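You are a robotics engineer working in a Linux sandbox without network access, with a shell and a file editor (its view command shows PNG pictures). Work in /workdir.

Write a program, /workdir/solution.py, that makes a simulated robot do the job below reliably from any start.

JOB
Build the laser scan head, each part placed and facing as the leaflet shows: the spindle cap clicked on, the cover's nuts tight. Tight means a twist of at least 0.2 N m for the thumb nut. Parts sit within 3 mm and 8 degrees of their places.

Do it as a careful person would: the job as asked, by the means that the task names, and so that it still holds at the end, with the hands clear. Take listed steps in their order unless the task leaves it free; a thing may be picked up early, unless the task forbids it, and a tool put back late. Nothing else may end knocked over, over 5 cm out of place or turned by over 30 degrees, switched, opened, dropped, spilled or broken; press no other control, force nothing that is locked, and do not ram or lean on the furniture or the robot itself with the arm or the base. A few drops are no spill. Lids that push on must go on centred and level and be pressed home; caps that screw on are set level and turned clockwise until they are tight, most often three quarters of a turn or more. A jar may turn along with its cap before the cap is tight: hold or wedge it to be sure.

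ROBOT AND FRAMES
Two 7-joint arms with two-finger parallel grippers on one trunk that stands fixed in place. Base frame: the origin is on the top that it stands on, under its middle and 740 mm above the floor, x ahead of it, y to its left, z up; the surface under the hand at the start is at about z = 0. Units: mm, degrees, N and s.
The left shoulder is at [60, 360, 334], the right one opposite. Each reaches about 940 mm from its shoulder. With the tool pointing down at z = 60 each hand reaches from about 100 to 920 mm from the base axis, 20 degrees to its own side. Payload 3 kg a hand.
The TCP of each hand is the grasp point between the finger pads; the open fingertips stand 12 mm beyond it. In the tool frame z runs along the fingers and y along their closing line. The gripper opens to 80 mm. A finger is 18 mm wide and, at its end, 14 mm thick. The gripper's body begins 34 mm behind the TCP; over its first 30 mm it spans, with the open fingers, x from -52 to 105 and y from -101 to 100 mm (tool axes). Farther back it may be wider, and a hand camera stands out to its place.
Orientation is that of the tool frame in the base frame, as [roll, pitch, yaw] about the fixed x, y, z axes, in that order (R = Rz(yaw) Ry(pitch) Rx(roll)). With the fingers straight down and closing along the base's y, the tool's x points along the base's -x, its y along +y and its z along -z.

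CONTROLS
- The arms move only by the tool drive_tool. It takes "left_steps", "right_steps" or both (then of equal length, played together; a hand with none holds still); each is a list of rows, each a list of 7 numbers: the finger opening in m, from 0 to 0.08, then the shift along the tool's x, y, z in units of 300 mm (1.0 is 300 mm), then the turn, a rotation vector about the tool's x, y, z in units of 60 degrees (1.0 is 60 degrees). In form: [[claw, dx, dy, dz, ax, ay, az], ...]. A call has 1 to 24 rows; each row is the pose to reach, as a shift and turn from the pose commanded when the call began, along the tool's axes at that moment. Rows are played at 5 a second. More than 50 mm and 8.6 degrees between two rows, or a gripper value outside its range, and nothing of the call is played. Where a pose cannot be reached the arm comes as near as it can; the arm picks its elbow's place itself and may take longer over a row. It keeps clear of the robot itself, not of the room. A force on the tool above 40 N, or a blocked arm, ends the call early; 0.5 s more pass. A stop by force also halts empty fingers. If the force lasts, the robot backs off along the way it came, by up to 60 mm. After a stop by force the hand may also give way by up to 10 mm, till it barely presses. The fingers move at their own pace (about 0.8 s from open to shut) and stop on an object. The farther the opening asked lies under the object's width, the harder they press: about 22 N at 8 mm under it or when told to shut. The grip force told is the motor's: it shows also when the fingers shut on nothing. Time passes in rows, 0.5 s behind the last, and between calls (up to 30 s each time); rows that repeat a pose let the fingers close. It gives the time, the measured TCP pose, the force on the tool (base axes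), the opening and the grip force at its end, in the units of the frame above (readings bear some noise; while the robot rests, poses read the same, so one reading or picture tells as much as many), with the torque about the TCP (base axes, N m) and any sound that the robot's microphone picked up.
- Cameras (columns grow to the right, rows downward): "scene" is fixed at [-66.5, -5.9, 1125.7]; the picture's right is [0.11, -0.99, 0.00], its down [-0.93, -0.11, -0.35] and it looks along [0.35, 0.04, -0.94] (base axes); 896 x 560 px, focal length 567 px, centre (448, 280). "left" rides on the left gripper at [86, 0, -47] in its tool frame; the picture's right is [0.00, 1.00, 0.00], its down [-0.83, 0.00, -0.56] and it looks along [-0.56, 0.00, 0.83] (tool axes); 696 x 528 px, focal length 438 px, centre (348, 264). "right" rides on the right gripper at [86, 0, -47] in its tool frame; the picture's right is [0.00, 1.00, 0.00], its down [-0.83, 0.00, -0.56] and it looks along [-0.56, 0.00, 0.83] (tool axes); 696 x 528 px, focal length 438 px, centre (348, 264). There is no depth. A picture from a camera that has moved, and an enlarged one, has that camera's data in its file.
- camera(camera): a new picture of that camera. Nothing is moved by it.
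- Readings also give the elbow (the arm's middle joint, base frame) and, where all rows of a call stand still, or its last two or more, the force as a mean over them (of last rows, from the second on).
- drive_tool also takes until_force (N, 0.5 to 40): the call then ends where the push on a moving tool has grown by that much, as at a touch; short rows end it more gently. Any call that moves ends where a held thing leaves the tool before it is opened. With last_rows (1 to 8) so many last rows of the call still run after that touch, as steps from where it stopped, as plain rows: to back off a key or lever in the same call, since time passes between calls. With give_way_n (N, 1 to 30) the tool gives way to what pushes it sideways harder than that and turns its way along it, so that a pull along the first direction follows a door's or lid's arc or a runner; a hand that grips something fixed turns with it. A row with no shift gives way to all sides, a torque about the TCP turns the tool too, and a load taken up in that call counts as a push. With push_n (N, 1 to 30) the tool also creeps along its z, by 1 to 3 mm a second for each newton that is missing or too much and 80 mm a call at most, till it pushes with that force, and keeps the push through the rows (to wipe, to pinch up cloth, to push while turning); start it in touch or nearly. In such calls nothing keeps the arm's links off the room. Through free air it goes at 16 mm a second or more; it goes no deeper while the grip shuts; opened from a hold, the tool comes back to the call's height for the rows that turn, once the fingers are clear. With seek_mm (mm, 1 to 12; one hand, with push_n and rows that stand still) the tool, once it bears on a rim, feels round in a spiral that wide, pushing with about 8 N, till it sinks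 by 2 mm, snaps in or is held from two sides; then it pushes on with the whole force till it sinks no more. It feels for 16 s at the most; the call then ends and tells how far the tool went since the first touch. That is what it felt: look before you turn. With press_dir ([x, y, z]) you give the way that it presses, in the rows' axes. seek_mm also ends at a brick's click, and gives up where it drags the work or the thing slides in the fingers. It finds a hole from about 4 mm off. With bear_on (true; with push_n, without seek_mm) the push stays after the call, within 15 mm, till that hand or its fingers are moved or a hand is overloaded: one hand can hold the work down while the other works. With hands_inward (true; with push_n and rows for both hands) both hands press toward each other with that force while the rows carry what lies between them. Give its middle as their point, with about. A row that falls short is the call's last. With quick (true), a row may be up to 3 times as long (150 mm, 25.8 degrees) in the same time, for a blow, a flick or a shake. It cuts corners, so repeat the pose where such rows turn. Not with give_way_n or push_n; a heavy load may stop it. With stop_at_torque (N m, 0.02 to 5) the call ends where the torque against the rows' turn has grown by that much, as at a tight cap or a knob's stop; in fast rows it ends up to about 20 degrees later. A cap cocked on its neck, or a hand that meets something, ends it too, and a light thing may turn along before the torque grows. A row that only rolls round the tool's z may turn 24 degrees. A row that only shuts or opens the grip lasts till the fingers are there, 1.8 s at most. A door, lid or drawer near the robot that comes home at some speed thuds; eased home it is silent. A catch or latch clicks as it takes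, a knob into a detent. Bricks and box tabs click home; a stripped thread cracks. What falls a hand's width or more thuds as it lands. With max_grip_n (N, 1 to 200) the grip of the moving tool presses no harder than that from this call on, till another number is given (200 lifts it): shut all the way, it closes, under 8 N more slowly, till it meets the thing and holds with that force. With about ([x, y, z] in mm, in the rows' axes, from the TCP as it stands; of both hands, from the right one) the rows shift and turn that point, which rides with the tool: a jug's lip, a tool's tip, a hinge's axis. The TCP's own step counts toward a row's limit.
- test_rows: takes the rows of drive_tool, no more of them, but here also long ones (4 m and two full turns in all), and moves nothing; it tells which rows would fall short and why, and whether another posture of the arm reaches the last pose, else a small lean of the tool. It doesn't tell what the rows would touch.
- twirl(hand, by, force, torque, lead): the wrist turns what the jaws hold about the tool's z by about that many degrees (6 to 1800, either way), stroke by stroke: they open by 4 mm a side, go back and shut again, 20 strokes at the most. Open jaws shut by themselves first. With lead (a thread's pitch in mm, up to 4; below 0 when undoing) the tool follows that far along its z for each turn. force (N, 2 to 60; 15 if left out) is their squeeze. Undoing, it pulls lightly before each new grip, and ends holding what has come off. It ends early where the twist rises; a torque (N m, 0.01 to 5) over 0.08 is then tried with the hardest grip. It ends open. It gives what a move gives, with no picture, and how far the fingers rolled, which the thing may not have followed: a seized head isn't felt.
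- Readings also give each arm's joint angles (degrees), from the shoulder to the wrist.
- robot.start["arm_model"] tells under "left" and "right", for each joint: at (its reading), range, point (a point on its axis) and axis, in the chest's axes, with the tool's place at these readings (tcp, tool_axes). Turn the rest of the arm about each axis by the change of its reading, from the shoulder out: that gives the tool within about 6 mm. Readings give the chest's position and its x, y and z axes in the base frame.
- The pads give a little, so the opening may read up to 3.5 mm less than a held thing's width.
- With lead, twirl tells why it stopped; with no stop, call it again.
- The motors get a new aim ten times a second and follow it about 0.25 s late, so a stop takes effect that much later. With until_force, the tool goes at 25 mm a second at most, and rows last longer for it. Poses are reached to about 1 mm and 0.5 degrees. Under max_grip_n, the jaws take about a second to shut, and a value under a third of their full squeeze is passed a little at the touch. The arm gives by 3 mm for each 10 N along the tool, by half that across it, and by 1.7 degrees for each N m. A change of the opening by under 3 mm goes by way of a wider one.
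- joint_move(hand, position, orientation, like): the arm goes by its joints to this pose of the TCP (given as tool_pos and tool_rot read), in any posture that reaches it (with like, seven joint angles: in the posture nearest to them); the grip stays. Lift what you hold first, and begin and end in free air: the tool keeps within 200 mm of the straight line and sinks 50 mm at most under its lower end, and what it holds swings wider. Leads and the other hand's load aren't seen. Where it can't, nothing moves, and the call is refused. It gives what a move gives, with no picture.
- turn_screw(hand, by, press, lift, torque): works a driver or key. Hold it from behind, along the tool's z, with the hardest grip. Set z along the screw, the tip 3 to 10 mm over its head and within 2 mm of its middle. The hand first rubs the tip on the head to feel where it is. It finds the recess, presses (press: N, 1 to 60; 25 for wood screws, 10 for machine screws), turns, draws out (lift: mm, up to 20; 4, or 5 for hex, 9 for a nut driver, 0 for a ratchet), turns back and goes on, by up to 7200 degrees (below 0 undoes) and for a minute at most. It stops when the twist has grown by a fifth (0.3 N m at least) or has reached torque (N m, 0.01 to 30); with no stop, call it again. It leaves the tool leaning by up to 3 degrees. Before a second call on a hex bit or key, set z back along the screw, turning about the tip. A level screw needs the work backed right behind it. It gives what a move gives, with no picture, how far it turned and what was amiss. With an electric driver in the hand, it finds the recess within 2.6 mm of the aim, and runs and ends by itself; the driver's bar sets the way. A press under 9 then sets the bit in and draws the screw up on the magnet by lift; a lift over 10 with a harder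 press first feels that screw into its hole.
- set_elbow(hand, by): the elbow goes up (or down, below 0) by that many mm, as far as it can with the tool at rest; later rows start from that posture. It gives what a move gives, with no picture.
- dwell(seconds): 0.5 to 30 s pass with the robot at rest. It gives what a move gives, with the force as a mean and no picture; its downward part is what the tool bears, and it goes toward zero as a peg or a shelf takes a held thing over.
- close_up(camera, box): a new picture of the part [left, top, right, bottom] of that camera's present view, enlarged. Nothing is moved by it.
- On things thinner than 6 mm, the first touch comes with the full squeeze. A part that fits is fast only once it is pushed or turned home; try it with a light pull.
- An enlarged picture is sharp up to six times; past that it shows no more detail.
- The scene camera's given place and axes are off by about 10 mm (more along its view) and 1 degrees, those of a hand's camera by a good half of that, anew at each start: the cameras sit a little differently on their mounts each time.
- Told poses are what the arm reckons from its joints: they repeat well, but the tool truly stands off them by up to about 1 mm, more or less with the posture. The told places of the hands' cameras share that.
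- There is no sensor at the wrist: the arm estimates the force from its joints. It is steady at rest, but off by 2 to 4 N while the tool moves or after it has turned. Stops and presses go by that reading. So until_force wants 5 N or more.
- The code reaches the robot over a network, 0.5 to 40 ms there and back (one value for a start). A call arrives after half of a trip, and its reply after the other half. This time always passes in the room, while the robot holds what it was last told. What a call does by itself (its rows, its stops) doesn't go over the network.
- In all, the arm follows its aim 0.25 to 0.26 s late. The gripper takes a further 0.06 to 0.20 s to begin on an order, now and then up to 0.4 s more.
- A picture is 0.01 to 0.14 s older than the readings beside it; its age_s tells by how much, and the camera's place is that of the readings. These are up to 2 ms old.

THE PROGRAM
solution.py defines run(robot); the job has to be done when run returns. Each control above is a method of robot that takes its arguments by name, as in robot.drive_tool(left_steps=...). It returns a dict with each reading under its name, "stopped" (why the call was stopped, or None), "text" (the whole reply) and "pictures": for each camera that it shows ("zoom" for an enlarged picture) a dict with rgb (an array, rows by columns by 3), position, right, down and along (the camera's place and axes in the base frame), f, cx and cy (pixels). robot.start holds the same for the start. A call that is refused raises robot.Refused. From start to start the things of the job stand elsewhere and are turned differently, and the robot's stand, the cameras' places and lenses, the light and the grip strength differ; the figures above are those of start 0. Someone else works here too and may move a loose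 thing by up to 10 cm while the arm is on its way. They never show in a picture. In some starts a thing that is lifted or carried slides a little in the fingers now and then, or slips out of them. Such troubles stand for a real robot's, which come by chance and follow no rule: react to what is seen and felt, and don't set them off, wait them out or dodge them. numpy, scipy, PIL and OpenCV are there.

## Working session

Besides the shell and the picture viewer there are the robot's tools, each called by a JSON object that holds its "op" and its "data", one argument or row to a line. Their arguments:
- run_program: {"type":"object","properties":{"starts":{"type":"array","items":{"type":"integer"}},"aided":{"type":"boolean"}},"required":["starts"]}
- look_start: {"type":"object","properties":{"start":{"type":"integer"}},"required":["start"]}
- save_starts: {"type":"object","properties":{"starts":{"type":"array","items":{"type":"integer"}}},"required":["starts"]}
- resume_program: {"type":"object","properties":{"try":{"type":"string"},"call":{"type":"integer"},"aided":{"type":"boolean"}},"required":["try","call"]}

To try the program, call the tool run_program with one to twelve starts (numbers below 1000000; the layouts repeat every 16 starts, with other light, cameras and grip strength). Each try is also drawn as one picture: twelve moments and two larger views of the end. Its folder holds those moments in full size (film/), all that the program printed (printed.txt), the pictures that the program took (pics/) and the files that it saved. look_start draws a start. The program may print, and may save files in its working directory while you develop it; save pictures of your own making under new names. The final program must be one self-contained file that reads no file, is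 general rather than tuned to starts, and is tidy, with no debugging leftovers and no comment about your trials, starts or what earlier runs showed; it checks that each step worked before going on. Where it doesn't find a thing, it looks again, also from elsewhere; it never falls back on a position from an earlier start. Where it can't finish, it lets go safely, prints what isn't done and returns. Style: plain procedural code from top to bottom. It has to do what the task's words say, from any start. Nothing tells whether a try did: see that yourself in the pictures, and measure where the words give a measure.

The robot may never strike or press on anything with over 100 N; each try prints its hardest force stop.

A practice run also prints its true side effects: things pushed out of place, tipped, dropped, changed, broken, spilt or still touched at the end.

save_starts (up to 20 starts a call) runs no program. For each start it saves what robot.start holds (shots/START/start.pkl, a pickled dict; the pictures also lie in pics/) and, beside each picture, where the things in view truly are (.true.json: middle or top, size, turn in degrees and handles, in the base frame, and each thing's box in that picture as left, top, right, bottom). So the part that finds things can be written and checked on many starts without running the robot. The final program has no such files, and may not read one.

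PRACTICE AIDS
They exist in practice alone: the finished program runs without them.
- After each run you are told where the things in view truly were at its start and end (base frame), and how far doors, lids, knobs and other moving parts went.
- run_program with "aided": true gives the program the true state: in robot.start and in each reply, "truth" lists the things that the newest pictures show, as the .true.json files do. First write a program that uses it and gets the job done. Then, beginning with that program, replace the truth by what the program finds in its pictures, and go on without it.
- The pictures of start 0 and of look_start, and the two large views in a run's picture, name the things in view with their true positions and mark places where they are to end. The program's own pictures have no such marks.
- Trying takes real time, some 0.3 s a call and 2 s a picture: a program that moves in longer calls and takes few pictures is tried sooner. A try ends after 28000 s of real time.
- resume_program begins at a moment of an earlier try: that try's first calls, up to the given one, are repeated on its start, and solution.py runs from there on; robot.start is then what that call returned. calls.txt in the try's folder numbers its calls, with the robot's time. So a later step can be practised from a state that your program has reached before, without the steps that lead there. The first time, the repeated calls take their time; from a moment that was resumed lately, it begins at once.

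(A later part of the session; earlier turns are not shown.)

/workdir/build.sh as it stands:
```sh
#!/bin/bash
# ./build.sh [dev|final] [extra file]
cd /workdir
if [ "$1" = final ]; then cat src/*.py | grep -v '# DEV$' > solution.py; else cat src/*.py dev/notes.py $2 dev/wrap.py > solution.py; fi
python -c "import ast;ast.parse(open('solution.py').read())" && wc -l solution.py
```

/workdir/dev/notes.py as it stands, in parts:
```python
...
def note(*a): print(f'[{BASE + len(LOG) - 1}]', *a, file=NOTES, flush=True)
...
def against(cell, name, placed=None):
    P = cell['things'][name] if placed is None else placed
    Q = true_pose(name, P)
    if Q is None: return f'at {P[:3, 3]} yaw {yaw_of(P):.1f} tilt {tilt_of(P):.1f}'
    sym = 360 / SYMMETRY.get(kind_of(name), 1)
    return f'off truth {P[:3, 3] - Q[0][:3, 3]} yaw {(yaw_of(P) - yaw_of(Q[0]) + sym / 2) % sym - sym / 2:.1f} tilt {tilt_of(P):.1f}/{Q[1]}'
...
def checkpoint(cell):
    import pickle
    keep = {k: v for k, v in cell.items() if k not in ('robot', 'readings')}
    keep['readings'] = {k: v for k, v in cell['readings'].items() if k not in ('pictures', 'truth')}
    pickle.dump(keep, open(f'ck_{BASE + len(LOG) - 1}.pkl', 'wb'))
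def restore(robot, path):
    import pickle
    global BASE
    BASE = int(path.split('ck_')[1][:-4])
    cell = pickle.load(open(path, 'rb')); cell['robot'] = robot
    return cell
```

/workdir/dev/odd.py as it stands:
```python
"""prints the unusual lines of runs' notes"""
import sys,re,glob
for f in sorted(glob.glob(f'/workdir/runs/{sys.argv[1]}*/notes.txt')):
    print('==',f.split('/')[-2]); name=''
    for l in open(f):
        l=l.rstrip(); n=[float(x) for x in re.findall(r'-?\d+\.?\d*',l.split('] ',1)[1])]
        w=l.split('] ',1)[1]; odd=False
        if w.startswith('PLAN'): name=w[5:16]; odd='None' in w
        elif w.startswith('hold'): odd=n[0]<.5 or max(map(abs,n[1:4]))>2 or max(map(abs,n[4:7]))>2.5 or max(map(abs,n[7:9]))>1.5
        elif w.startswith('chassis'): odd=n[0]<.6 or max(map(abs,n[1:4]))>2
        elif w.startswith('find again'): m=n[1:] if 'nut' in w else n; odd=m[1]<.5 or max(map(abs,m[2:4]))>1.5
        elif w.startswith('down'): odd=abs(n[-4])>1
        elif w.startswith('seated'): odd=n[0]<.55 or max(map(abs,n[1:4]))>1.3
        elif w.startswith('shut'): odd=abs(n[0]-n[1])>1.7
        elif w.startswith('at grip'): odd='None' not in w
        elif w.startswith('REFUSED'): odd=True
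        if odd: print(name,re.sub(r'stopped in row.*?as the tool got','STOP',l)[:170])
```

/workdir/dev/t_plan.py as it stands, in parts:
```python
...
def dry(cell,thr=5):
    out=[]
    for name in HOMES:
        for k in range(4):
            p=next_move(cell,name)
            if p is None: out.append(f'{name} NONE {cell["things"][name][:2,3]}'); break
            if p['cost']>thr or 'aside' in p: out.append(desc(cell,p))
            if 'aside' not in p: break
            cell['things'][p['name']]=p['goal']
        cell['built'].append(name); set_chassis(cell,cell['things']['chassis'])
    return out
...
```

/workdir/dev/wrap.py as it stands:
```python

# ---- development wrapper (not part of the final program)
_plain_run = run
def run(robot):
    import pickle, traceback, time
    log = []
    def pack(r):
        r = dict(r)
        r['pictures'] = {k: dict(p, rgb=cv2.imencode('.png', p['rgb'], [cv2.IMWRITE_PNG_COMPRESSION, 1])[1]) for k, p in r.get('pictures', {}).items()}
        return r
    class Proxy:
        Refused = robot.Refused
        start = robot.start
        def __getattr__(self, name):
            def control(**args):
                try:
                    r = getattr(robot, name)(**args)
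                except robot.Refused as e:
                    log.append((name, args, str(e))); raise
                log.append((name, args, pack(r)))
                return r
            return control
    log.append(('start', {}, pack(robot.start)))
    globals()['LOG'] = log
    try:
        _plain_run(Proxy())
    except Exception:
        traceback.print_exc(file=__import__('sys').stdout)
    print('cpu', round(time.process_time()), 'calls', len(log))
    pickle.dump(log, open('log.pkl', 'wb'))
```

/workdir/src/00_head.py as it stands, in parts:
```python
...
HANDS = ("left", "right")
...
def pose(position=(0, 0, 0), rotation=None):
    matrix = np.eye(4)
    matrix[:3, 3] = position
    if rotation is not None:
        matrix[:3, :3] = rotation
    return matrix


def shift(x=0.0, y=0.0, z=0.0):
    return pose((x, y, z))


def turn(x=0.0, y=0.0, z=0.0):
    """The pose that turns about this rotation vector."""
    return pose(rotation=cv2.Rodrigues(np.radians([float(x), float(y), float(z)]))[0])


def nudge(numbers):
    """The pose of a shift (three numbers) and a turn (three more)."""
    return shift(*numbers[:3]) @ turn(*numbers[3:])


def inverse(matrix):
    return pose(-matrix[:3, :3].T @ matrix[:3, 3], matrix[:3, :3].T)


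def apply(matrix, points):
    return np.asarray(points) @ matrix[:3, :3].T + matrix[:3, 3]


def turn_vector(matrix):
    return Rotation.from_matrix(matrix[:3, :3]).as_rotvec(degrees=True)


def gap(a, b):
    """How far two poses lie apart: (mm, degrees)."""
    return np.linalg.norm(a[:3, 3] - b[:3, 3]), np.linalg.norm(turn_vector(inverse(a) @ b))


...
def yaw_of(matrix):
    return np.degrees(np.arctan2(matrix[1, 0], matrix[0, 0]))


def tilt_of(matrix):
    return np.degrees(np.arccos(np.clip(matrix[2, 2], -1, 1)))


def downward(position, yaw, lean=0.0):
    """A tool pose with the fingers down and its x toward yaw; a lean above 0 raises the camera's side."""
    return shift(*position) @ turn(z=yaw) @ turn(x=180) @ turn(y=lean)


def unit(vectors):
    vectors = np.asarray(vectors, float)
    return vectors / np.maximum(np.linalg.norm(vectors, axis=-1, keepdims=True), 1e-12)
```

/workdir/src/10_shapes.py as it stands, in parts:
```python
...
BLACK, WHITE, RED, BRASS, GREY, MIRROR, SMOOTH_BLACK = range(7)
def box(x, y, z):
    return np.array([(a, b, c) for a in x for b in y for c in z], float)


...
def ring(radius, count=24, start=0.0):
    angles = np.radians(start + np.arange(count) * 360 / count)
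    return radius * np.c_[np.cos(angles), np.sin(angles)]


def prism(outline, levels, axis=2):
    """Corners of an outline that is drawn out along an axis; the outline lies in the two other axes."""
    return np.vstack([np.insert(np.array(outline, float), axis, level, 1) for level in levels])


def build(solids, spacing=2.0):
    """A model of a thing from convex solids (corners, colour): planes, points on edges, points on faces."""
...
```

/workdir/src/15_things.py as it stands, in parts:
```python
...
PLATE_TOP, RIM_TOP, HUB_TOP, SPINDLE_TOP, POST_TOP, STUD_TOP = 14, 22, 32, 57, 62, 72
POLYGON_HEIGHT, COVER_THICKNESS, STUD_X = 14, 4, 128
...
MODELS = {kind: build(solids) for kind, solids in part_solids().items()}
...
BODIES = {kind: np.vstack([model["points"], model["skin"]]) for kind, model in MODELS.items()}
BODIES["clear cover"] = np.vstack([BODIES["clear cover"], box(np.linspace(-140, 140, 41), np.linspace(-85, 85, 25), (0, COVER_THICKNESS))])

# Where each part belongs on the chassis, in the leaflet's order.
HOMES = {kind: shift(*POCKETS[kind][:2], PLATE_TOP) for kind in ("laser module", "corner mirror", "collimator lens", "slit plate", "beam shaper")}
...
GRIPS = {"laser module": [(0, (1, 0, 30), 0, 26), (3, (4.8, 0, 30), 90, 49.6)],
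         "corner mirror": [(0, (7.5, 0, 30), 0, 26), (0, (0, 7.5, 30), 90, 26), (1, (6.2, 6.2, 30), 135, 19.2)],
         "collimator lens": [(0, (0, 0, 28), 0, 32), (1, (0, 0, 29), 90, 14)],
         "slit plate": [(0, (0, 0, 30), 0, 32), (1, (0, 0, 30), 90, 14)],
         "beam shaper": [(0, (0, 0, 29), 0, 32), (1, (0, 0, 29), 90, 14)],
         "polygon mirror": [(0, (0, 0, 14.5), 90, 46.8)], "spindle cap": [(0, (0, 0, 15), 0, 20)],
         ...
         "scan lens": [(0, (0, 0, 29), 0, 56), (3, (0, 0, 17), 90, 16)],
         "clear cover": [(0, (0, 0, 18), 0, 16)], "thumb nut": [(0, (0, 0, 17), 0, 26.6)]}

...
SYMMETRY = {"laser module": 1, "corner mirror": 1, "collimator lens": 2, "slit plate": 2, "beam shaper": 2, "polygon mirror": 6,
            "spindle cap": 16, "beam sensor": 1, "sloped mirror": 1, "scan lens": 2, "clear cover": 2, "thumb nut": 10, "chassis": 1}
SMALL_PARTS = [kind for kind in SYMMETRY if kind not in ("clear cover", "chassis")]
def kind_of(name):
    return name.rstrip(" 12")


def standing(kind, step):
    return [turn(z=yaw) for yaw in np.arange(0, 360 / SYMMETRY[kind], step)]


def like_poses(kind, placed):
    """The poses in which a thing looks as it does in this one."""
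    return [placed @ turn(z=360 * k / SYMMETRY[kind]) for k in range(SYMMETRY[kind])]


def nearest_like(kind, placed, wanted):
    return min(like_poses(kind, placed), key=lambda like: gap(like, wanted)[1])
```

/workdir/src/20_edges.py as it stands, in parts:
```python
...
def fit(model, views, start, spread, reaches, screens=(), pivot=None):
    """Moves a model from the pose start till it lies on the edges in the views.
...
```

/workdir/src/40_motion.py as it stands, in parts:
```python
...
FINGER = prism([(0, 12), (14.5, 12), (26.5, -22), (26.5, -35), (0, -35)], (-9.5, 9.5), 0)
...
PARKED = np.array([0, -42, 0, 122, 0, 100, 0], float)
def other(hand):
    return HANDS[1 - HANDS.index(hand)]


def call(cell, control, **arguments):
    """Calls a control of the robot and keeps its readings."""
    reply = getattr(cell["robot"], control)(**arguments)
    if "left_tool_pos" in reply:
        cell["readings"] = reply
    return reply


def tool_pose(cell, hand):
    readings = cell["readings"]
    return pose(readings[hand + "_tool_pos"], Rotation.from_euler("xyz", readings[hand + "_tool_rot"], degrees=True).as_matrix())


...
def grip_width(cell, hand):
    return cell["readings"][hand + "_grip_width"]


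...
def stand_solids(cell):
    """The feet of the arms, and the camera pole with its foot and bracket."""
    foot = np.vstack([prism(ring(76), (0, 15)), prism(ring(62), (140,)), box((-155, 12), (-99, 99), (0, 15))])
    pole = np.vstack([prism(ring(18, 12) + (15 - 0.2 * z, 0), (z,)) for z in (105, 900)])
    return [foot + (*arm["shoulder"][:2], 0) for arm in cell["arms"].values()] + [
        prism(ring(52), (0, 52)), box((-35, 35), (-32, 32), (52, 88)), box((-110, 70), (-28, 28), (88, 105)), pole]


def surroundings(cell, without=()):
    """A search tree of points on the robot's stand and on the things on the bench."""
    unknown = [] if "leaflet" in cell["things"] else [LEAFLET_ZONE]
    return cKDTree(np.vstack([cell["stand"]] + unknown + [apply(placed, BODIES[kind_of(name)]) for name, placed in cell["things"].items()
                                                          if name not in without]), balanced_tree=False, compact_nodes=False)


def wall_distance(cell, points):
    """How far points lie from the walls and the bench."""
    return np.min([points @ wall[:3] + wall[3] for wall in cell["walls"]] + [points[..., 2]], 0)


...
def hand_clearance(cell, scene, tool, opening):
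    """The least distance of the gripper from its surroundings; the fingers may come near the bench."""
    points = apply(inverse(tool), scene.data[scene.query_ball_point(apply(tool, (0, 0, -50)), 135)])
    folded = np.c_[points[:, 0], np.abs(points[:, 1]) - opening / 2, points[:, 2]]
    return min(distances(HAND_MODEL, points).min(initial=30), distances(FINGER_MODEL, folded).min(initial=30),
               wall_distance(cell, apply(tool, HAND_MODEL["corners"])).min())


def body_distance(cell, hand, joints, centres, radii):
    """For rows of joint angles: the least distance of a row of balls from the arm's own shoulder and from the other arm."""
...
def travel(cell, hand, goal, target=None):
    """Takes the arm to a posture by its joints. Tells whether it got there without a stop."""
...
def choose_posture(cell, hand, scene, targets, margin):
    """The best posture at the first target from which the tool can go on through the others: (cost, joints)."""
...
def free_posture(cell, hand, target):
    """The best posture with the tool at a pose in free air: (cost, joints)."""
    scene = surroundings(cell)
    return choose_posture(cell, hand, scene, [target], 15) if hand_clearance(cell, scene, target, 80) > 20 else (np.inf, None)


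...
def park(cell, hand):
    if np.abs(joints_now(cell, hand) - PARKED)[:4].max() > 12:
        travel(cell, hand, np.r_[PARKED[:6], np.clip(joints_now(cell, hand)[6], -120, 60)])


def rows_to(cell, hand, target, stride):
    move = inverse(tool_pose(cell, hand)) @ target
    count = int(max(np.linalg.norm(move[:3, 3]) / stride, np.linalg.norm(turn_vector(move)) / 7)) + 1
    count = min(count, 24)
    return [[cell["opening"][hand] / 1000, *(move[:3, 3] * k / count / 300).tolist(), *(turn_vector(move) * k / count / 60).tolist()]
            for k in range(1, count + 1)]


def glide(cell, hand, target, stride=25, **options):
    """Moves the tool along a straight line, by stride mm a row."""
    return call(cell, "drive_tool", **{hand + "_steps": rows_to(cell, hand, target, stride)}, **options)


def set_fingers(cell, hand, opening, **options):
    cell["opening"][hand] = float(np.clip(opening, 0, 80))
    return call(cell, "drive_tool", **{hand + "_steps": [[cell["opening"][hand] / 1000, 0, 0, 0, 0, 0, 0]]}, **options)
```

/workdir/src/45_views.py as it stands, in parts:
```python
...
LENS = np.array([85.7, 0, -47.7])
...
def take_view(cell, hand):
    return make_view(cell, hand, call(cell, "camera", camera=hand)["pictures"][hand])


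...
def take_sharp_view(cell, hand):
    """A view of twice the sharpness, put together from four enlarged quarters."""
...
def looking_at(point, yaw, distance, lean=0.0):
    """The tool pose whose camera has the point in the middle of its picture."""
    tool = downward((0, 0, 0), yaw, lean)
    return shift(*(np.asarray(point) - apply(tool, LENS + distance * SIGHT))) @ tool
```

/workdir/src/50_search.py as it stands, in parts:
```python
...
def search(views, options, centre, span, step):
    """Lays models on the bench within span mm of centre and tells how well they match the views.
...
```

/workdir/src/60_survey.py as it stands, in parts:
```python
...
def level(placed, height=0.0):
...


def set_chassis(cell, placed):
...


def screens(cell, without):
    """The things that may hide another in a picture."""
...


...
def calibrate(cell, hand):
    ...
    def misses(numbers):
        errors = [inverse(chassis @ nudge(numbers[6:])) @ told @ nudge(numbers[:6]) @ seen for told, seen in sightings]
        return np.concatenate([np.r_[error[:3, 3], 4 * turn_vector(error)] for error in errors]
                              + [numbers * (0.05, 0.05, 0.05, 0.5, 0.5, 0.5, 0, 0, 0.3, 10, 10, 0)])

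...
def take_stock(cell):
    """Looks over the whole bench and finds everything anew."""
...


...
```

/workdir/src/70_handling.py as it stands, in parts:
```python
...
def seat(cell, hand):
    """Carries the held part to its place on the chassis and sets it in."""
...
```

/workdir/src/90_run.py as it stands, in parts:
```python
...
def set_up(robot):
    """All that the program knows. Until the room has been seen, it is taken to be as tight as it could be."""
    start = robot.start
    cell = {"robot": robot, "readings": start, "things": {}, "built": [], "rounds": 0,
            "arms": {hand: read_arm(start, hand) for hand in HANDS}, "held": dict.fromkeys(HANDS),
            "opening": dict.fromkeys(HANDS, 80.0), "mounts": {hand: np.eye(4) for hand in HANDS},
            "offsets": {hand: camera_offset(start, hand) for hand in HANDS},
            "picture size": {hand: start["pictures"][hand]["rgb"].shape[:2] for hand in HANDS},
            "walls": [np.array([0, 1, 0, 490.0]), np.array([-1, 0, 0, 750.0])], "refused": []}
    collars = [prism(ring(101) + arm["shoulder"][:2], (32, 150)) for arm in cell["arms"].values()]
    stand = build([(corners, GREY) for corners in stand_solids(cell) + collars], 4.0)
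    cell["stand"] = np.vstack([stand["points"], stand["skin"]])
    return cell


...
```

View /workdir/view/a.png

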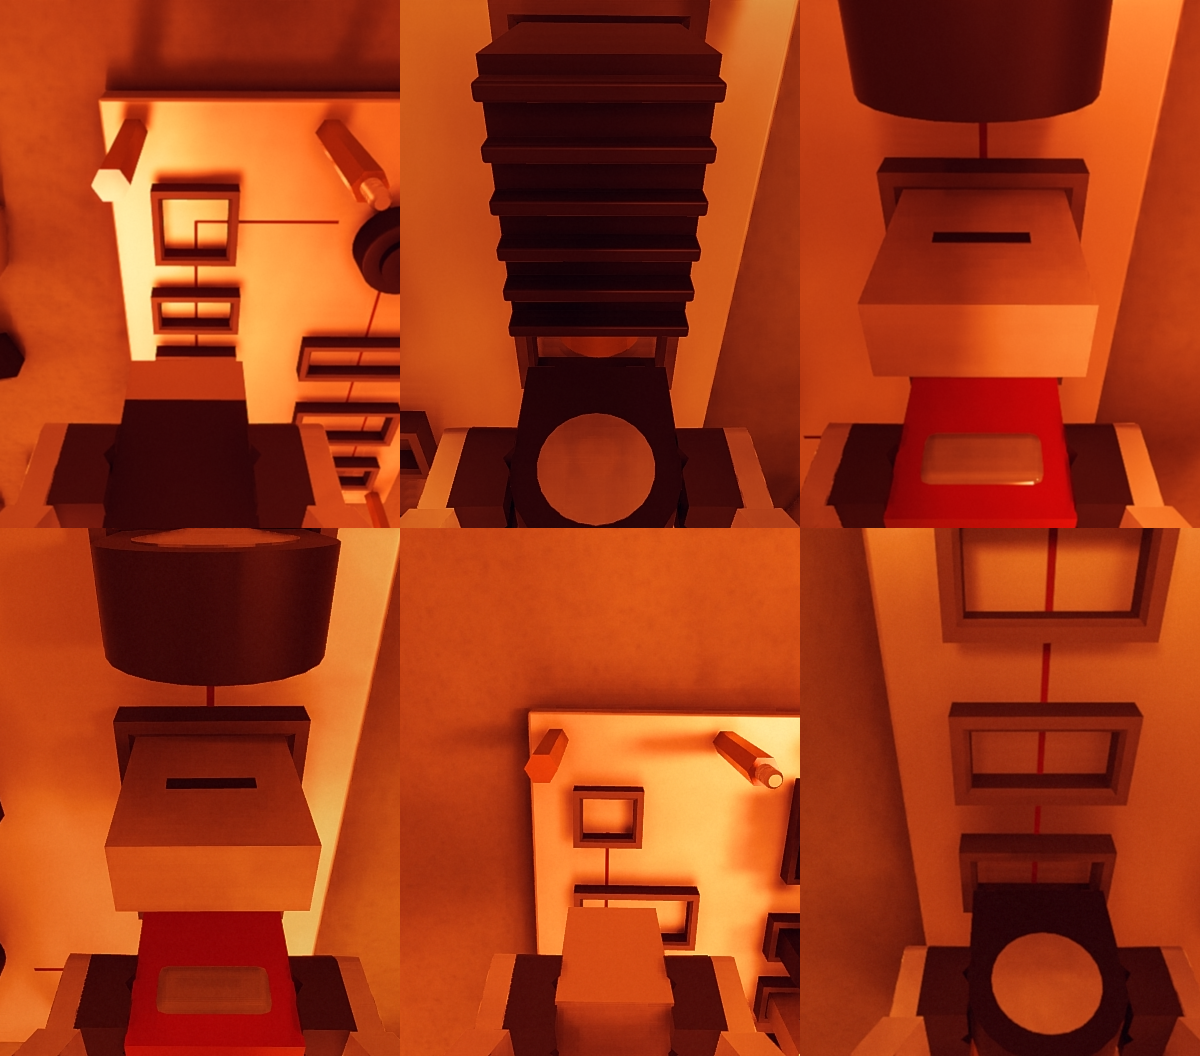

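```bash
cd /workdir
python - <<'E'
def sub(f,a,b):
    s=open(f).read(); assert s.count(a)==1,(f,a,s.count(a)); open(f,'w').write(s.replace(a,b))
sub('src/15_things.py','"clear cover": [(0, (0, 0, 18), 0, 16)], "thumb nut": [(0, (0, 0, 17), 0, 26.6)]}',
 '"clear cover": [(0, (0, 0, 19), 0, 16), (3, (24, 0, 19), 0, 16), (3, (-24, 0, 19), 0, 16)], "thumb nut": [(0, (0, 0, 17), 0, 25.5)]}')
sub('src/15_things.py','"thumb nut": 10,','"thumb nut": 20,')
sub('src/15_things.py','''(0, COVER_THICKNESS))])
''','''(0, COVER_THICKNESS))])
HULLS = {kind: body[ConvexHull(body).vertices] for kind, body in BODIES.items()}
''')
sub('src/60_survey.py','numbers * (0.05, 0.05, 0.05, 0.5, 0.5, 0.5, 0, 0, 0.3, 10, 10, 0)','numbers * (0.02, 0.02, 0.02, 0.3, 0.3, 0.3, 0, 0, 1.5, 10, 10, 0)')
E
cat > src/65_plans.py <<'E'

# ---------------------------------------------------------------- planning grips

HOVER = 90
OPEN_BY, LOOSEN_BY = 11, 8
UP = np.array([0.0, 0.0, HOVER])

# How far the fingers lean, and how far they stay short of the grip's place, so that their tips alone hold the part.
LEANS = [(lean, 0) for lean in (0, 15, -15, 30, -30, 42, -42, 50)] + [(lean, 7) for lean in (30, -30, 36, -36, 44, 52)]


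def grips(kind, placed):
    """Ways to grip a part as it stands or lies, the plainest first: (cost, tool pose, width)."""
    ways = []
    for like in like_poses(kind, placed):
        for cost, position, yaw, width in GRIPS[kind]:
            closing = (like @ turn(z=yaw + 90))[:3, 0]
            for lean, short in LEANS if abs(closing[2]) < 0.1 else ():
                for flip in (-90, 90)[:1 + SYMMETRY[kind] % 2]:
                    tool = downward(apply(like, position), np.degrees(np.arctan2(closing[1], closing[0])) + flip, lean)
                    offset = -short * unit([*tool[:2, 2], 0]) + (0, 0, max(0, 2.3 - apply(tool, FINGER)[:, 2].min()))
                    ways.append((cost + abs(lean) / 6 + short, shift(*offset) @ tool, width))
    return sorted(ways, key=lambda way: way[0])


def shifted(tool, offsets):
    return [shift(*offset) @ tool for offset in offsets]


def passes(scene, corners, offsets):
    """Whether a convex load can be shifted through these offsets; what it touches where it lies does not count."""
    def outside(corners):
        planes = ConvexHull(corners).equations
        return (points @ planes[:, :3].T + planes[:, 3]).max(1)

    points = scene.data[scene.query_ball_point(corners.mean(0), np.linalg.norm(np.ptp(corners, axis=0)) / 2 + np.abs(offsets).max() + 20)]
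    points = points[outside(corners) > 4]
    return all(outside(np.vstack([corners + a, corners + b])).min(initial=9) > 3.5 for a, b in zip([np.zeros(3), *offsets], offsets))


def ways_out(scene, corners, back):
    """The offsets through which a load can be lifted away: straight back, or after a step from under what overhangs it."""
    if passes(scene, corners, [back]):
        return [[back]]
    steps = np.c_[ring(45, 12), np.full(12, 12)]
    return [[step, step + back] for step in steps if passes(scene, corners, [step, step + back])]


def room_for(cell, scene, path, opening):
    """How much room the gripper has on straight lines through some poses."""
    least = np.inf
    for start, end in zip(path, path[1:]):
        for share in (1, 0.75, 0.5, 0.25, 0):
            if least > 0:
                least = min(least, hand_clearance(cell, scene, start + share * (end - start), opening))
    return least


def stance(cell, hand, scene, path, opening):
    """How hard it is for the hand to go through some poses, and from which posture it does so best."""
    room = room_for(cell, scene, path, opening)
    if room < 2 or any(side == hand and max(gap(path[1], failed)) < 10 for side, failed in cell["refused"]):
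        return np.inf, None
    cost, posture = choose_posture(cell, hand, scene, path, 4)
    return cost + (max(0, 9 - room) / 4) ** 2, posture


def parked(cell):
    """The cell as it will be when the idle arm has made room."""
    return {**cell, "readings": {hand + "_joint angles": PARKED for hand in HANDS}}


def plan_taking(cell, hand, scene, name, tool, width):
    """How the hand best comes down to a grip and lifts the part away; None if it can't."""
    corners = apply(cell["things"][name], HULLS[kind_of(name)])
    for back in [-HOVER * tool[:3, 2], UP][:1 + (tilt_of(tool) < 175)]:
        for way in ways_out(scene, corners, back) if room_for(cell, scene, shifted(tool, [back, 0 * UP]), width + OPEN_BY) > 2 else ():
            cost, posture = stance(cell, hand, scene, shifted(tool, [back, 0 * UP, *way[:-1]]), width + OPEN_BY)
            if np.isfinite(cost):
                return {"cost": cost + len(way) - 1, "hand": hand, "name": name, "grip": inverse(cell["things"][name]) @ tool,
                        "width": width, "posture": posture, "back": back, "way": way}
    return None


def choose_plan(cell, name, goals, limit=np.inf, upright=False):
    """The hand, the grip and the posture with which a part is best taken to one of the goal poses."""
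    cell, placed, scene = parked(cell), cell["things"][name], surroundings(cell, [name])
    known, best = {}, None

    def putting(hand, tool, opening):
        key = (hand, opening, (tool.round(1) + 0.0).tobytes())
        if key not in known:
            known[key] = stance(cell, hand, scene, shifted(tool, [UP, 0 * UP]), opening)[0]
        return known[key]

    for cost, tool, width in grips(kind_of(name), placed):
        for hand in HANDS if cost + 0.5 < limit and (tilt_of(inverse(placed) @ tool) > 178 or not upright) else ():
            plan = plan_taking(cell, hand, scene, name, tool, width)
            if plan and cost + plan["cost"] < limit:
                costs = [cost + plan["cost"] + putting(hand, goal @ plan["grip"], width + LOOSEN_BY) for goal in goals]
                if min(costs) < limit:
                    best, limit = {**plan, "cost": min(costs), "goal": goals[np.argmin(costs)]}, min(costs)
    return best


def plan_seating(cell, name, limit=np.inf):
    kind = kind_of(name)
    plan = choose_plan(cell, name, like_poses(kind, cell["things"]["chassis"] @ HOMES[name]), limit, kind == "thumb nut")
    return plan and {**plan, "deed": "seat"}


def free_spots(cell, name, near):
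    """Roomy places on the bench to stand a part on, the best first; near is where it comes from."""
    spots = box(np.arange(200, 541, 20), np.arange(-520, 521, 20), (25,))
    spots = spots[np.min([np.linalg.norm(spots[:, :2] - arm["shoulder"][:2], axis=1) for arm in cell["arms"].values()], 0) > 280]
    room = np.minimum(surroundings(cell, [name]).query(spots)[0], wall_distance(cell, spots + (0, 0, 500)) - 40) - MODELS[kind_of(name)]["radius"]
    worth = np.minimum(room, 90) - np.linalg.norm(spots - near, axis=1) / 20 - np.linalg.norm(spots - cell["things"]["chassis"][:3, 3], axis=1) / 12
    chosen = []
    for spot in spots[np.argsort(-worth)][room[np.argsort(-worth)] > 25]:
        if len(chosen) < 4 and all(np.linalg.norm(spot - taken) > 100 for taken in chosen):
            chosen.append(spot)
    return [shift(*spot[:2]) for spot in chosen]


def with_seating(cell, plan, limit):
    """A plan that moves a part on the bench, with the cost of seating it afterwards added; None above the limit."""
    after = plan and plan_seating({**cell, "things": {**cell["things"], plan["name"]: plan["goal"]}}, plan["name"], limit - plan["cost"])
    return after and {**plan, "cost": plan["cost"] + after["cost"]}


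def plan_moving(cell, name, limit=np.inf):
    """A plan to stand a part on a free spot from which it is easy to seat."""
    best = None
    for spot in free_spots(cell, name, cell["things"][name][:3, 3]):
        plan = with_seating(cell, choose_plan(cell, name, [spot @ turn(z=yaw) for yaw in range(0, 360, 45)], limit), limit)
        if plan:
            best, limit = {**plan, "deed": "stand"}, plan["cost"] - 2
    return best


def plan_pushing(cell, name, limit=np.inf):
    """A plan to push the cover by the side of its handle to where that is easier to grip."""
    placed, scene, best = cell["things"][name], surroundings(cell, [name]), None
    for like in like_poses(name, placed):
        for distance in (35, 55, 80):
            push = distance * like[:3, 1]
            for flip, lean in [(90, 0), (90, -15), (90, -30), (-90, 0), (-90, 15), (-90, 30)] * passes(scene, apply(placed, HULLS[name]), [push]):
                tool = downward(apply(like, (0, -23 - abs(lean) / 5, 20 + abs(lean) / 12)), yaw_of(like) + flip, lean)
                way = [push + 5 * like[:3, 1], push + UP]
                for hand in HANDS:
                    cost, posture = stance(parked(cell), hand, scene, shifted(tool, [UP, 0 * UP, *way]), 20 + OPEN_BY)
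                    plan = cost < limit and with_seating(cell, {
                        "cost": cost + abs(lean) / 10, "hand": hand, "name": name, "grip": inverse(placed) @ tool, "width": 20,
                        "posture": posture, "back": UP, "way": way, "goal": shift(*push) @ placed, "deed": "push"}, limit)
                    if plan:
                        best, limit = plan, plan["cost"] - 1
    return best


def next_move(cell, name):
    """What to do to get a part seated: to seat it, to move it to where that is easier, or to clear a neighbour away."""
    plan = plan_seating(cell, name)
    if plan is None or plan["cost"] > 9:
        plan = (plan_pushing if name == "clear cover" else plan_moving)(cell, name, plan["cost"] - 3 if plan else np.inf) or plan
    loose = {thing: gap(placed, cell["things"][name])[0] for thing, placed in cell["things"].items()
             if thing in HOMES and thing != name and thing not in cell["built"]}
    for neighbour in sorted(loose, key=loose.get):
        if plan is None and loose[neighbour] < MODELS[kind_of(name)]["radius"] + 140:
            plan = plan_moving(cell, neighbour)
    return plan
E
sed -i "s/+(f' ASIDE {p\[\"goal\"\]\[:2,3\]}' if 'aside' in p else '')/+(' SIDE' if len(p['way'])>1 else '')+(f' {p[\"deed\"].upper()} {p[\"goal\"][:2,3].round()}' if p['deed']!='seat' else '')/; s/if p\['cost'\]>thr or 'aside' in p/if p['cost']>thr or p['deed']!='seat' or 'cover' in name/; s/if 'aside' not in p: break/if p['deed']=='seat': break/" dev/t_plan.py
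(python dev/t_plan.py 0 1 2 3 4 5 > /tmp/a.txt & python dev/t_plan.py 7 9 11 12 13 14 > /tmp/b.txt; wait); cat /tmp/a.txt /tmp/b.txt
```

```text
0 t=26 corner mirror [177. 185.] right c=1.6 w=26 lean=0 j5=-3 STAND [380. 100.]; slit plate [145. 120.] right c=6.5 w=32 lean=15 j5=25; beam shaper [237. 336.] right c=8.0 w=32 lean=15 j5=-2; clear cover [ 283. -386.] left c=0.5 w=16 lean=0 j5=0
1 t=30 laser module [379. 428.] left c=5.6 w=26 lean=0 j5=-28; corner mirror [478. 217.] left c=1.6 w=26 lean=0 j5=-0 STAND [520. 360.]; slit plate [481. 152.] right c=3.9 w=14 lean=0 j5=-0 STAND [320. 180.]; spindle cap [106.  94.] right c=5.9 w=20 lean=0 j5=-29; beam sensor [137. 254.] right c=9.2 w=22 lean=30 j5=-11 STAND [360. 200.]; sloped mirror [100.  25.] right c=8.5 w=50 lean=30 j5=5 STAND [360. 200.]; clear cover [ 295. -398.] left c=0.5 w=16 lean=0 j5=-0
2 t=21 laser module [339. 443.] left c=6.5 w=26 lean=15 j5=-38; beam shaper [119.  93.] right c=5.0 w=14 lean=15 j5=13 STAND [ 420. -220.]; beam sensor [ 69. 139.] right c=4.1 w=22 lean=0 j5=-41 STAND [ 420. -220.]; clear cover [ 297. -364.] left c=1.5 w=16 lean=0 j5=-0 SIDE; thumb nut 1 [ 591. -367.] right c=5.9 w=25.5 lean=0 j5=0; thumb nut 2 [ 538. -358.] right c=5.9 w=25.5 lean=0 j5=0
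3 t=16 corner mirror [188.  77.] right c=5.5 w=26 lean=0 j5=-25; slit plate [132. 221.] right c=4.6 w=14 lean=15 j5=17 STAND [480. 300.]; beam shaper [150.  -8.] left c=2.3 w=14 lean=0 j5=-0 STAND [440. 280.]; spindle cap [129.  85.] right c=6.5 w=20 lean=0 j5=-14; clear cover [ 339. -427.] left c=3.5 w=16 lean=15 j5=4
4 t=18 slit plate [504. 174.] right c=1.9 w=14 lean=0 j5=-0 STAND [440. 160.]; clear cover [ 340. -485.] right c=3.1 w=16 lean=15 j5=-10
5 t=20 corner mirror [175. 508.] left c=8.7 w=26 lean=42 j5=1; sloped mirror [265. 227.] right c=5.1 w=22 lean=0 j5=-0 STAND [440. 140.]; clear cover [ 243. -339.] left c=7.3 w=16 lean=15 j5=9 SIDE
7 t=16 corner mirror [183. 254.] right c=4.2 w=26 lean=15 j5=8 STAND [340. 380.]; clear cover [ 291. -389.] left c=1.6 w=16 lean=0 j5=-0 SIDE
9 t=29 beam shaper [505. 141.] left c=2.0 w=14 lean=0 j5=-0 STAND [400. -60.]; spindle cap [173. 327.] right c=22.3 w=20 lean=52 j5=31; sloped mirror [199. 539.] left c=8.5 w=50 lean=30 j5=-6; scan lens [521. 354.] left c=5.7 w=56 lean=15 j5=-23; clear cover [ 291. -298.] left c=1.5 w=16 lean=0 j5=-0
11 t=82 spindle cap [241. 430.] left c=10.4 w=20 lean=30 j5=0 STAND [220.  60.]; clear cover [ 230. -416.] left c=5.4 w=20 lean=0 j5=0 SIDE PUSH [ 264. -410.]; clear cover [ 264. -410.] left c=0.5 w=16 lean=0 j5=0
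12 t=22 beam shaper [222. 399.] right c=6.3 w=14 lean=15 j5=-38 STAND [480. 320.]; spindle cap [459.  85.] left c=7.4 w=20 lean=15 j5=-6; scan lens [266. 156.] right c=5.2 w=56 lean=15 j5=16; clear cover [ 285. -381.] left c=0.4 w=16 lean=0 j5=-0; thumb nut 1 [ 468. -382.] right c=6.5 w=25.5 lean=0 j5=-0; thumb nut 2 [ 92. -49.] right c=8.6 w=25.5 lean=30 j5=31 STAND [300. 200.]
13 t=64 spindle cap [311. 368.] left c=7.8 w=20 lean=15 j5=-4; beam sensor [245. 224.] right c=7.5 w=22 lean=0 j5=0 STAND [400.   0.]; beam sensor [400.   0.] left c=7.1 w=23.6 lean=15 j5=25; clear cover [ 241. -461.] right c=16.1 w=20 lean=30 j5=65 SIDE PUSH [ 276. -458.]; clear cover [ 276. -458.] left c=6.3 w=16 lean=15 j5=2
14 t=29 spindle cap [119. 189.] right c=6.0 w=20 lean=15 j5=13 STAND [420. 140.]; beam sensor [336. 395.] left c=5.3 w=22 lean=15 j5=23; clear cover [ 291. -424.] left c=3.2 w=16 lean=15 j5=-1
```

```bash
cd /workdir && cat > src/70_handling.py <<'E'

# ---------------------------------------------------------------- picking parts up

CLOSING_IN = (3, 2, 1.5, 1, 0.7, 0.5)


def can_glide(cell, hand, target):
    return "short" not in call(cell, "test_rows", **{hand + "_steps": rows_to(cell, hand, target, 30)})["text"]


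def find_again(cell, view, name, expected):
    """Looks for a standing part round the pose where it was last seen. Returns its pose or None."""
    kind = kind_of(name)
    (score, placed), = search([view], [(MODELS[kind], standing(kind, 200 / MODELS[kind]["radius"]))], (*expected[:2, 3], 15), 20, 1.2)
    if placed is None:
        return None
    placed, quality = fit(MODELS[kind], [view], placed, (4, 4, 0.5, 0.05, 0.05, 8), CLOSING_IN, screens(cell, name))
    note("find again", name, round(score), round(quality, 2), against(cell, name, placed))  # DEV
    if kind in ("spindle cap", "thumb nut"):
        placed = pose(placed[:3, 3], expected[:3, :3])
    return nearest_like(kind, level(placed, placed[2, 3]), expected) if score > 250 and quality > 0.35 else None


def come_down(cell, plan):
    """Brings the open fingers to their place at a part, which is looked for anew on the way. Tells whether they are there."""
    name, hand, grip, things = plan["name"], plan["hand"], plan["grip"], cell["things"]
    planned = things[name] @ grip
    hovering = shift(*plan["back"]) @ planned
    park(cell, other(hand))
    set_fingers(cell, hand, plan["width"] + OPEN_BY)
    if not (travel(cell, hand, plan["posture"], hovering) and can_glide(cell, hand, planned)):
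        note("REFUSED pick", cell["readings"]["stopped"])  # DEV
        cell["refused"].append((hand, planned))
        return False
    for share in (0.55, 0):
        things[name] = find_again(cell, take_view(cell, hand), name, things[name])
        if things[name] is None or max(gap(things[name] @ grip, planned)) > 8:
            break
        if glide(cell, hand, shift(*share * plan["back"]) @ things[name] @ grip, 15, until_force=12)["stopped"]:
            note("STOPPED at grip", np.array(gap(tool_pose(cell, hand), things[name] @ grip)))  # DEV
            cell["refused"].append((hand, planned))
            break
    else:
        return True
    if things[name] is None:
        del things[name]
    glide(cell, hand, hovering)
    return False


def holds(cell, hand):
    """Tells whether the fingers still have their part; if not, it counts as lost."""
    if cell["held"][hand] and abs(grip_width(cell, hand) - cell["widths"][hand]) > 3.5:
        note("LOST", cell["held"][hand][0], grip_width(cell, hand), cell["readings"]["stopped"], cell["readings"].get("heard"))  # DEV
        checkpoint(cell)  # DEV
        cell["held"][hand] = None
    return cell["held"][hand] is not None


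def pick(cell, plan):
    """Takes a part off the bench as planned. Tells whether the hand has it."""
    name, hand = plan["name"], plan["hand"]
    if not come_down(cell, plan):
        return False
    set_fingers(cell, hand, 0)
    tool = tool_pose(cell, hand)
    hold = inverse(tool) @ cell["things"].pop(name)
    off = hold @ plan["grip"]
    cell["held"][hand] = (name, nudge((0, -off[1, 3], 0, *-turn_vector(off) * (1, 0, 1))) @ hold)
    cell["widths"][hand] = plan["width"] - 0.7
    note("shut", grip_width(cell, hand), "of", plan["width"], cell["readings"][hand + "_gripper_force"])  # DEV
    if not holds(cell, hand):
        set_fingers(cell, hand, plan["width"] + OPEN_BY)
    for target in shifted(tool, plan["way"]):
        glide(cell, hand, target)
    note("lifted", grip_width(cell, hand), cell["readings"][hand + "_wrist_force"], cell["readings"]["stopped"])  # DEV
    return holds(cell, hand)


def push(cell, plan):
    """Pushes the cover along the bench as planned."""
    if come_down(cell, plan):
        hand = plan["hand"]
        glide(cell, hand, shift(*plan["way"][0]) @ tool_pose(cell, hand), 5, until_force=15)
        glide(cell, hand, shift(*-4 * unit(plan["way"][0])) @ tool_pose(cell, hand))
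        glide(cell, hand, shift(*UP) @ tool_pose(cell, hand))
        cell["things"][plan["name"]] = plan["goal"]


# ---------------------------------------------------------------- watching a held part

def measure_chassis(cell, view, spread):
    """The chassis' pose in a close view, or None."""
    known = cell["things"]["chassis"]
    placed, quality = fit(MODELS["chassis"], [view], level(known, known[2, 3]), spread, CLOSING_IN, screens(cell, "chassis"))
    note("chassis", round(quality, 2), (inverse(known) @ placed)[:3, 3], turn_vector(inverse(known) @ placed))  # DEV
    return placed if quality > 0.5 else None


def follow_chassis(cell, view):
    placed = measure_chassis(cell, view, (2, 2, 0.7, 0.1, 0.1, 0.7))
    if placed is not None:
        set_chassis(cell, placed)
    return placed is not None


def measure_hold(cell, hand, view):
    """Measures how the part sits in the fingers. Returns how well that pose matches the view (0 to 1)."""
    name, hold = cell["held"][hand]
    model, tool, hiding = MODELS[kind_of(name)], tool_pose(cell, hand), screens(cell, name)
    if view["hand"] == hand:
        placed, quality = fit(model, [view], tool @ hold, (0.4, 0.7, 0.4, 0.4, 0.4, 0.8), (1.5, 1, 0.7, 0.5), hiding, tool)
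    else:
        placed, quality = fit(model, [view], tool @ hold, (2, 1.5, 2, 0.4, 1, 0.5), CLOSING_IN, hiding, tool)
    change = inverse(tool) @ placed @ inverse(hold)  # DEV
    note("hold", round(quality, 2), change[:3, 3], turn_vector(change), against(cell, name, placed))  # DEV
    cell["held"][hand] = (name, inverse(tool) @ placed)
    return quality


def bring_watcher(cell, hand, points):
    """Takes a free hand to where its camera sees these points past the other arm."""
    scene, options = surroundings(cell, ["chassis", *cell["built"]]), []
    for side in range(0, 360, 20):
        for lean in (-15, 5):
            tool = looking_at(points.mean(0), side, 340, lean)
            rays = np.linspace(points, apply(tool, LENS), 30).reshape(1, -1, 3)
            sight = min(body_distance(cell, hand, PARKED, rays, np.full(rays.shape[1], -1))[0], scene.query(rays)[0].min())
            if sight > 5:
                cost, posture = free_posture(cell, hand, tool)
                options += [(cost + 3 * abs(tool[:3, 0] @ unit(points[1] - points[0])), posture, tool)] if np.isfinite(cost) else []
    return any(travel(cell, hand, posture, tool) for _, posture, tool in sorted(options, key=lambda option: option[0])[:5])


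def take_bearings(cell, hand, watcher):
    """Measures the held part and the chassis in one view. Tells whether both were found."""
    if watcher == hand:
        view = take_view(cell, hand)
        return follow_chassis(cell, view) and measure_hold(cell, hand, view) > 0.25
    view = take_sharp_view(cell, watcher)
    seen = measure_chassis(cell, view, (2, 2, 2, 0.3, 0.3, 0.5))
    if seen is not None:
        view["camera"] = cell["things"]["chassis"] @ inverse(seen) @ view["camera"]
    return seen is not None and measure_hold(cell, hand, view) > 0.25


# ---------------------------------------------------------------- setting parts down

def carry(cell, hand, goals):
    """Carries the held part to above the easiest of these poses. Returns that pose or None."""
    name, hold = cell["held"][hand]
    scene, opening = surroundings(cell), grip_width(cell, hand) + LOOSEN_BY
    stances = [(*stance(cell, hand, scene, shifted(goal @ inverse(hold), [UP, 0 * UP]), opening), goal) for goal in goals]
    for cost, posture, goal in sorted(stances, key=lambda r: r[0])[:3]:
        if np.isfinite(cost):
            arrived = travel(cell, hand, posture, shift(*UP) @ goal @ inverse(hold))
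            if not holds(cell, hand):
                return None
            if arrived and can_glide(cell, hand, goal @ inverse(hold)):
                return goal
            note("REFUSED carry", cell["readings"]["stopped"])  # DEV
            cell["refused"].append((hand, goal @ inverse(hold)))
    return None


def let_go(cell, hand, placed):
    name, _ = cell["held"][hand]
    set_fingers(cell, hand, cell["widths"][hand] + LOOSEN_BY + 1)
    cell["held"][hand], cell["things"][name] = None, placed
    glide(cell, hand, shift(*UP) @ tool_pose(cell, hand))


def stand_aside(cell, hand, goals):
    """Stands the held part on the bench."""
    goal = carry(cell, hand, goals)
    if goal is None:
        return False
    measure_hold(cell, hand, take_view(cell, hand))
    tool = goal @ inverse(cell["held"][hand][1])
    glide(cell, hand, shift(z=12) @ tool)
    reply = glide(cell, hand, shift(z=-1) @ tool, 3, until_force=8)
    note("stood", reply["stopped"] is not None, tool_pose(cell, hand)[:3, 3] - tool[:3, 3], reply[hand + "_wrist_force"])  # DEV
    let_go(cell, hand, goal)
    return True


def press_home(cell, hand, tool, kind):
    """Lowers the held part into its place; tool is where the tool then stands. Tells whether it got there."""
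    force, beyond = (24, 9) if kind == "spindle cap" else (10, 1.5)
    height = np.inf
    for _ in range(4):
        reply = glide(cell, hand, shift(z=-beyond) @ tool, 2, until_force=force)
        before, height = height, tool_pose(cell, hand)[2, 3] - tool[2, 3]
        note("down", reply["stopped"] is not None, tool_pose(cell, hand)[:3, 3] - tool[:3, 3], reply[hand + "_wrist_force"], reply.get("heard"))  # DEV
        if "snap" in str(reply.get("heard")) if kind == "spindle cap" else height < 1.6:
            return True
        if height > before - 0.3:
            break
    return False


def seat(cell, hand):
    """Carries the held part to its place on the chassis and sets it in."""
    name, things = cell["held"][hand][0], cell["things"]
    kind = kind_of(name)
    goal = carry(cell, hand, like_poses(kind, things["chassis"] @ HOMES[name]))
    if goal is None:
        return False
    home = inverse(things["chassis"]) @ goal

    def tool_at(height):
        return shift(z=height) @ things["chassis"] @ home @ inverse(cell["held"][hand][1])

    entry = {"polygon mirror": SPINDLE_TOP, "spindle cap": SPINDLE_TOP, "clear cover": STUD_TOP, "thumb nut": STUD_TOP}.get(kind, RIM_TOP) - home[2, 3]
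    watcher = hand
    if kind == "clear cover":
        glide(cell, hand, tool_at(45))
        watcher = other(hand)
        if not bring_watcher(cell, watcher, apply(goal, [(x, 0, 25) for x in (-STUD_X, STUD_X)])):
            return False
    for _ in range(3):
        for height in (entry + 8, entry + 3):
            if not (holds(cell, hand) and take_bearings(cell, hand, watcher)):
                return False
            glide(cell, hand, tool_at(height))
            note("above", tool_pose(cell, hand)[:3, 3] - tool_at(height)[:3, 3], np.array(gap(tool_pose(cell, hand), tool_at(height))), cell["readings"][hand + "_wrist_force"])  # DEV
        if kind == "thumb nut":
            checkpoint(cell)  # DEV
            return False
        if press_home(cell, hand, tool_at(0), kind):
            break
        glide(cell, hand, tool_at(entry + 25))
    else:
        return False
    let_go(cell, hand, things["chassis"] @ home)
    cell["built"].append(name)
    view = take_view(cell, hand)
    follow_chassis(cell, view)
    placed, quality = fit(MODELS[kind], [view], things[name], (1.5, 1.5, 2, 2, 2, 3), CLOSING_IN, screens(cell, name))
    note("seated", round(quality, 2), (inverse(things[name]) @ placed)[:3, 3], turn_vector(inverse(things[name]) @ placed), against(cell, name))  # DEV
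    return True


def install(cell, name):
    for _ in range(6):
        checkpoint(cell)  # DEV
        if name not in cell["things"]:
            take_stock(cell)
            continue
        plan = next_move(cell, name)
        note("PLAN", name, plan and (plan["name"], plan["hand"], plan["deed"], float(round(plan["cost"], 1)), plan["width"], round(tilt_of(plan["grip"])), plan["posture"].round().tolist()))  # DEV
        if plan and plan["deed"] == "push":
            push(cell, plan)
        elif plan and pick(cell, plan):
            if plan["deed"] == "seat":
                return seat(cell, plan["hand"])
            stand_aside(cell, plan["hand"], [plan["goal"]])
    return False
E
sed -i 's/"held": dict.fromkeys(HANDS),/"held": dict.fromkeys(HANDS), "widths": {},/' src/90_run.py
cat > dev/x1.py <<'E'

def run(robot):
    cell=restore(robot,'/workdir/runs/014_start7/ck_276.pkl')
    cell['widths']={}
    collars = [prism(ring(101) + arm["shoulder"][:2], (32, 150)) for arm in cell["arms"].values()]
    stand = build([(corners, GREY) for corners in stand_solids(cell) + collars], 4.0)
    cell["stand"] = np.vstack([stand["points"], stand["skin"]])
    for name in list(HOMES)[10:]:
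        if not install(cell,name): break
E
./build.sh dev dev/x1.py
```

```text
1591 solution.py
```

{"op": "resume_program", "data": {
  "try": "runs/014_start7",
  "call": 276,
  "aided": true
}}

```text
start 7: the program ran to its end; ended at 388 s after 45 calls; force stops 0; side effects: head nut is still touched; picture: runs/019_start7/film.png
truly, at the start (base frame, mm): scan head chassis middle [240.0, -13.0, 36.0], turned 8.0 degrees; laser module middle [381.0, 242.0, 21.0], turned 118.0 degrees; collimator lens middle [439.0, 260.0, 21.0], turned -36.0 degrees; slit plate middle [280.0, 256.0, 21.0], turned -13.0 degrees; beam shaper middle [461.0, -38.0, 18.0], turned -56.0 degrees; corner mirror middle [183.0, 254.0, 20.0], turned 59.0 degrees; scan lens middle [426.0, 35.0, 18.0], turned -14.0 degrees; sloped mirror middle [453.0, 118.0, 18.0], turned -172.0 degrees; beam sensor middle [391.0, 140.0, 16.0], turned 62.0 degrees; polygon mirror middle [491.0, -113.0, 7.0], turned -161.0 degrees; clear cover middle [291.0, -389.0, 12.0], turned -51.0 degrees; spindle cap middle [286.0, 142.0, 8.0], turned -164.0 degrees; thumb nut middle [493.0, -375.0, 9.0], turned -116.0 degrees; thumb nut middle [269.0, -189.0, 9.0], turned -125.0 degrees; leaflet middle [671.0, -14.0, 133.0], turned -90.0 degrees
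truly, at the end (base frame, mm): scan head chassis middle [240.0, -13.0, 36.0], turned 8.0 degrees; laser module middle [151.0, 25.0, 35.0], turned 8.0 degrees; collimator lens middle [202.0, 32.0, 35.0], turned 8.0 degrees; slit plate middle [239.0, 38.0, 35.0], turned 8.0 degrees; beam shaper middle [277.0, 43.0, 32.0], turned 8.0 degrees; corner mirror middle [323.0, 50.0, 34.0], turned 8.0 degrees; scan lens middle [257.0, -46.0, 32.0], turned 8.0 degrees; sloped mirror middle [203.0, -54.0, 32.0], turned 8.0 degrees; beam sensor middle [157.0, -75.0, 30.0], turned 8.0 degrees; polygon mirror middle [325.0, -37.0, 39.0], turned -172.0 degrees; clear cover middle [240.0, -12.0, 74.0], turned 8.0 degrees; spindle cap middle [325.0, -37.0, 54.0], turned 159.0 degrees; thumb nut middle [368.0, 6.0, 84.0], turned -47.0 degrees; thumb nut middle [269.0, -189.0, 9.0], turned -125.0 degrees; leaflet middle [671.0, -14.0, 133.0], turned -90.0 degrees
cpu 7 calls 46
```

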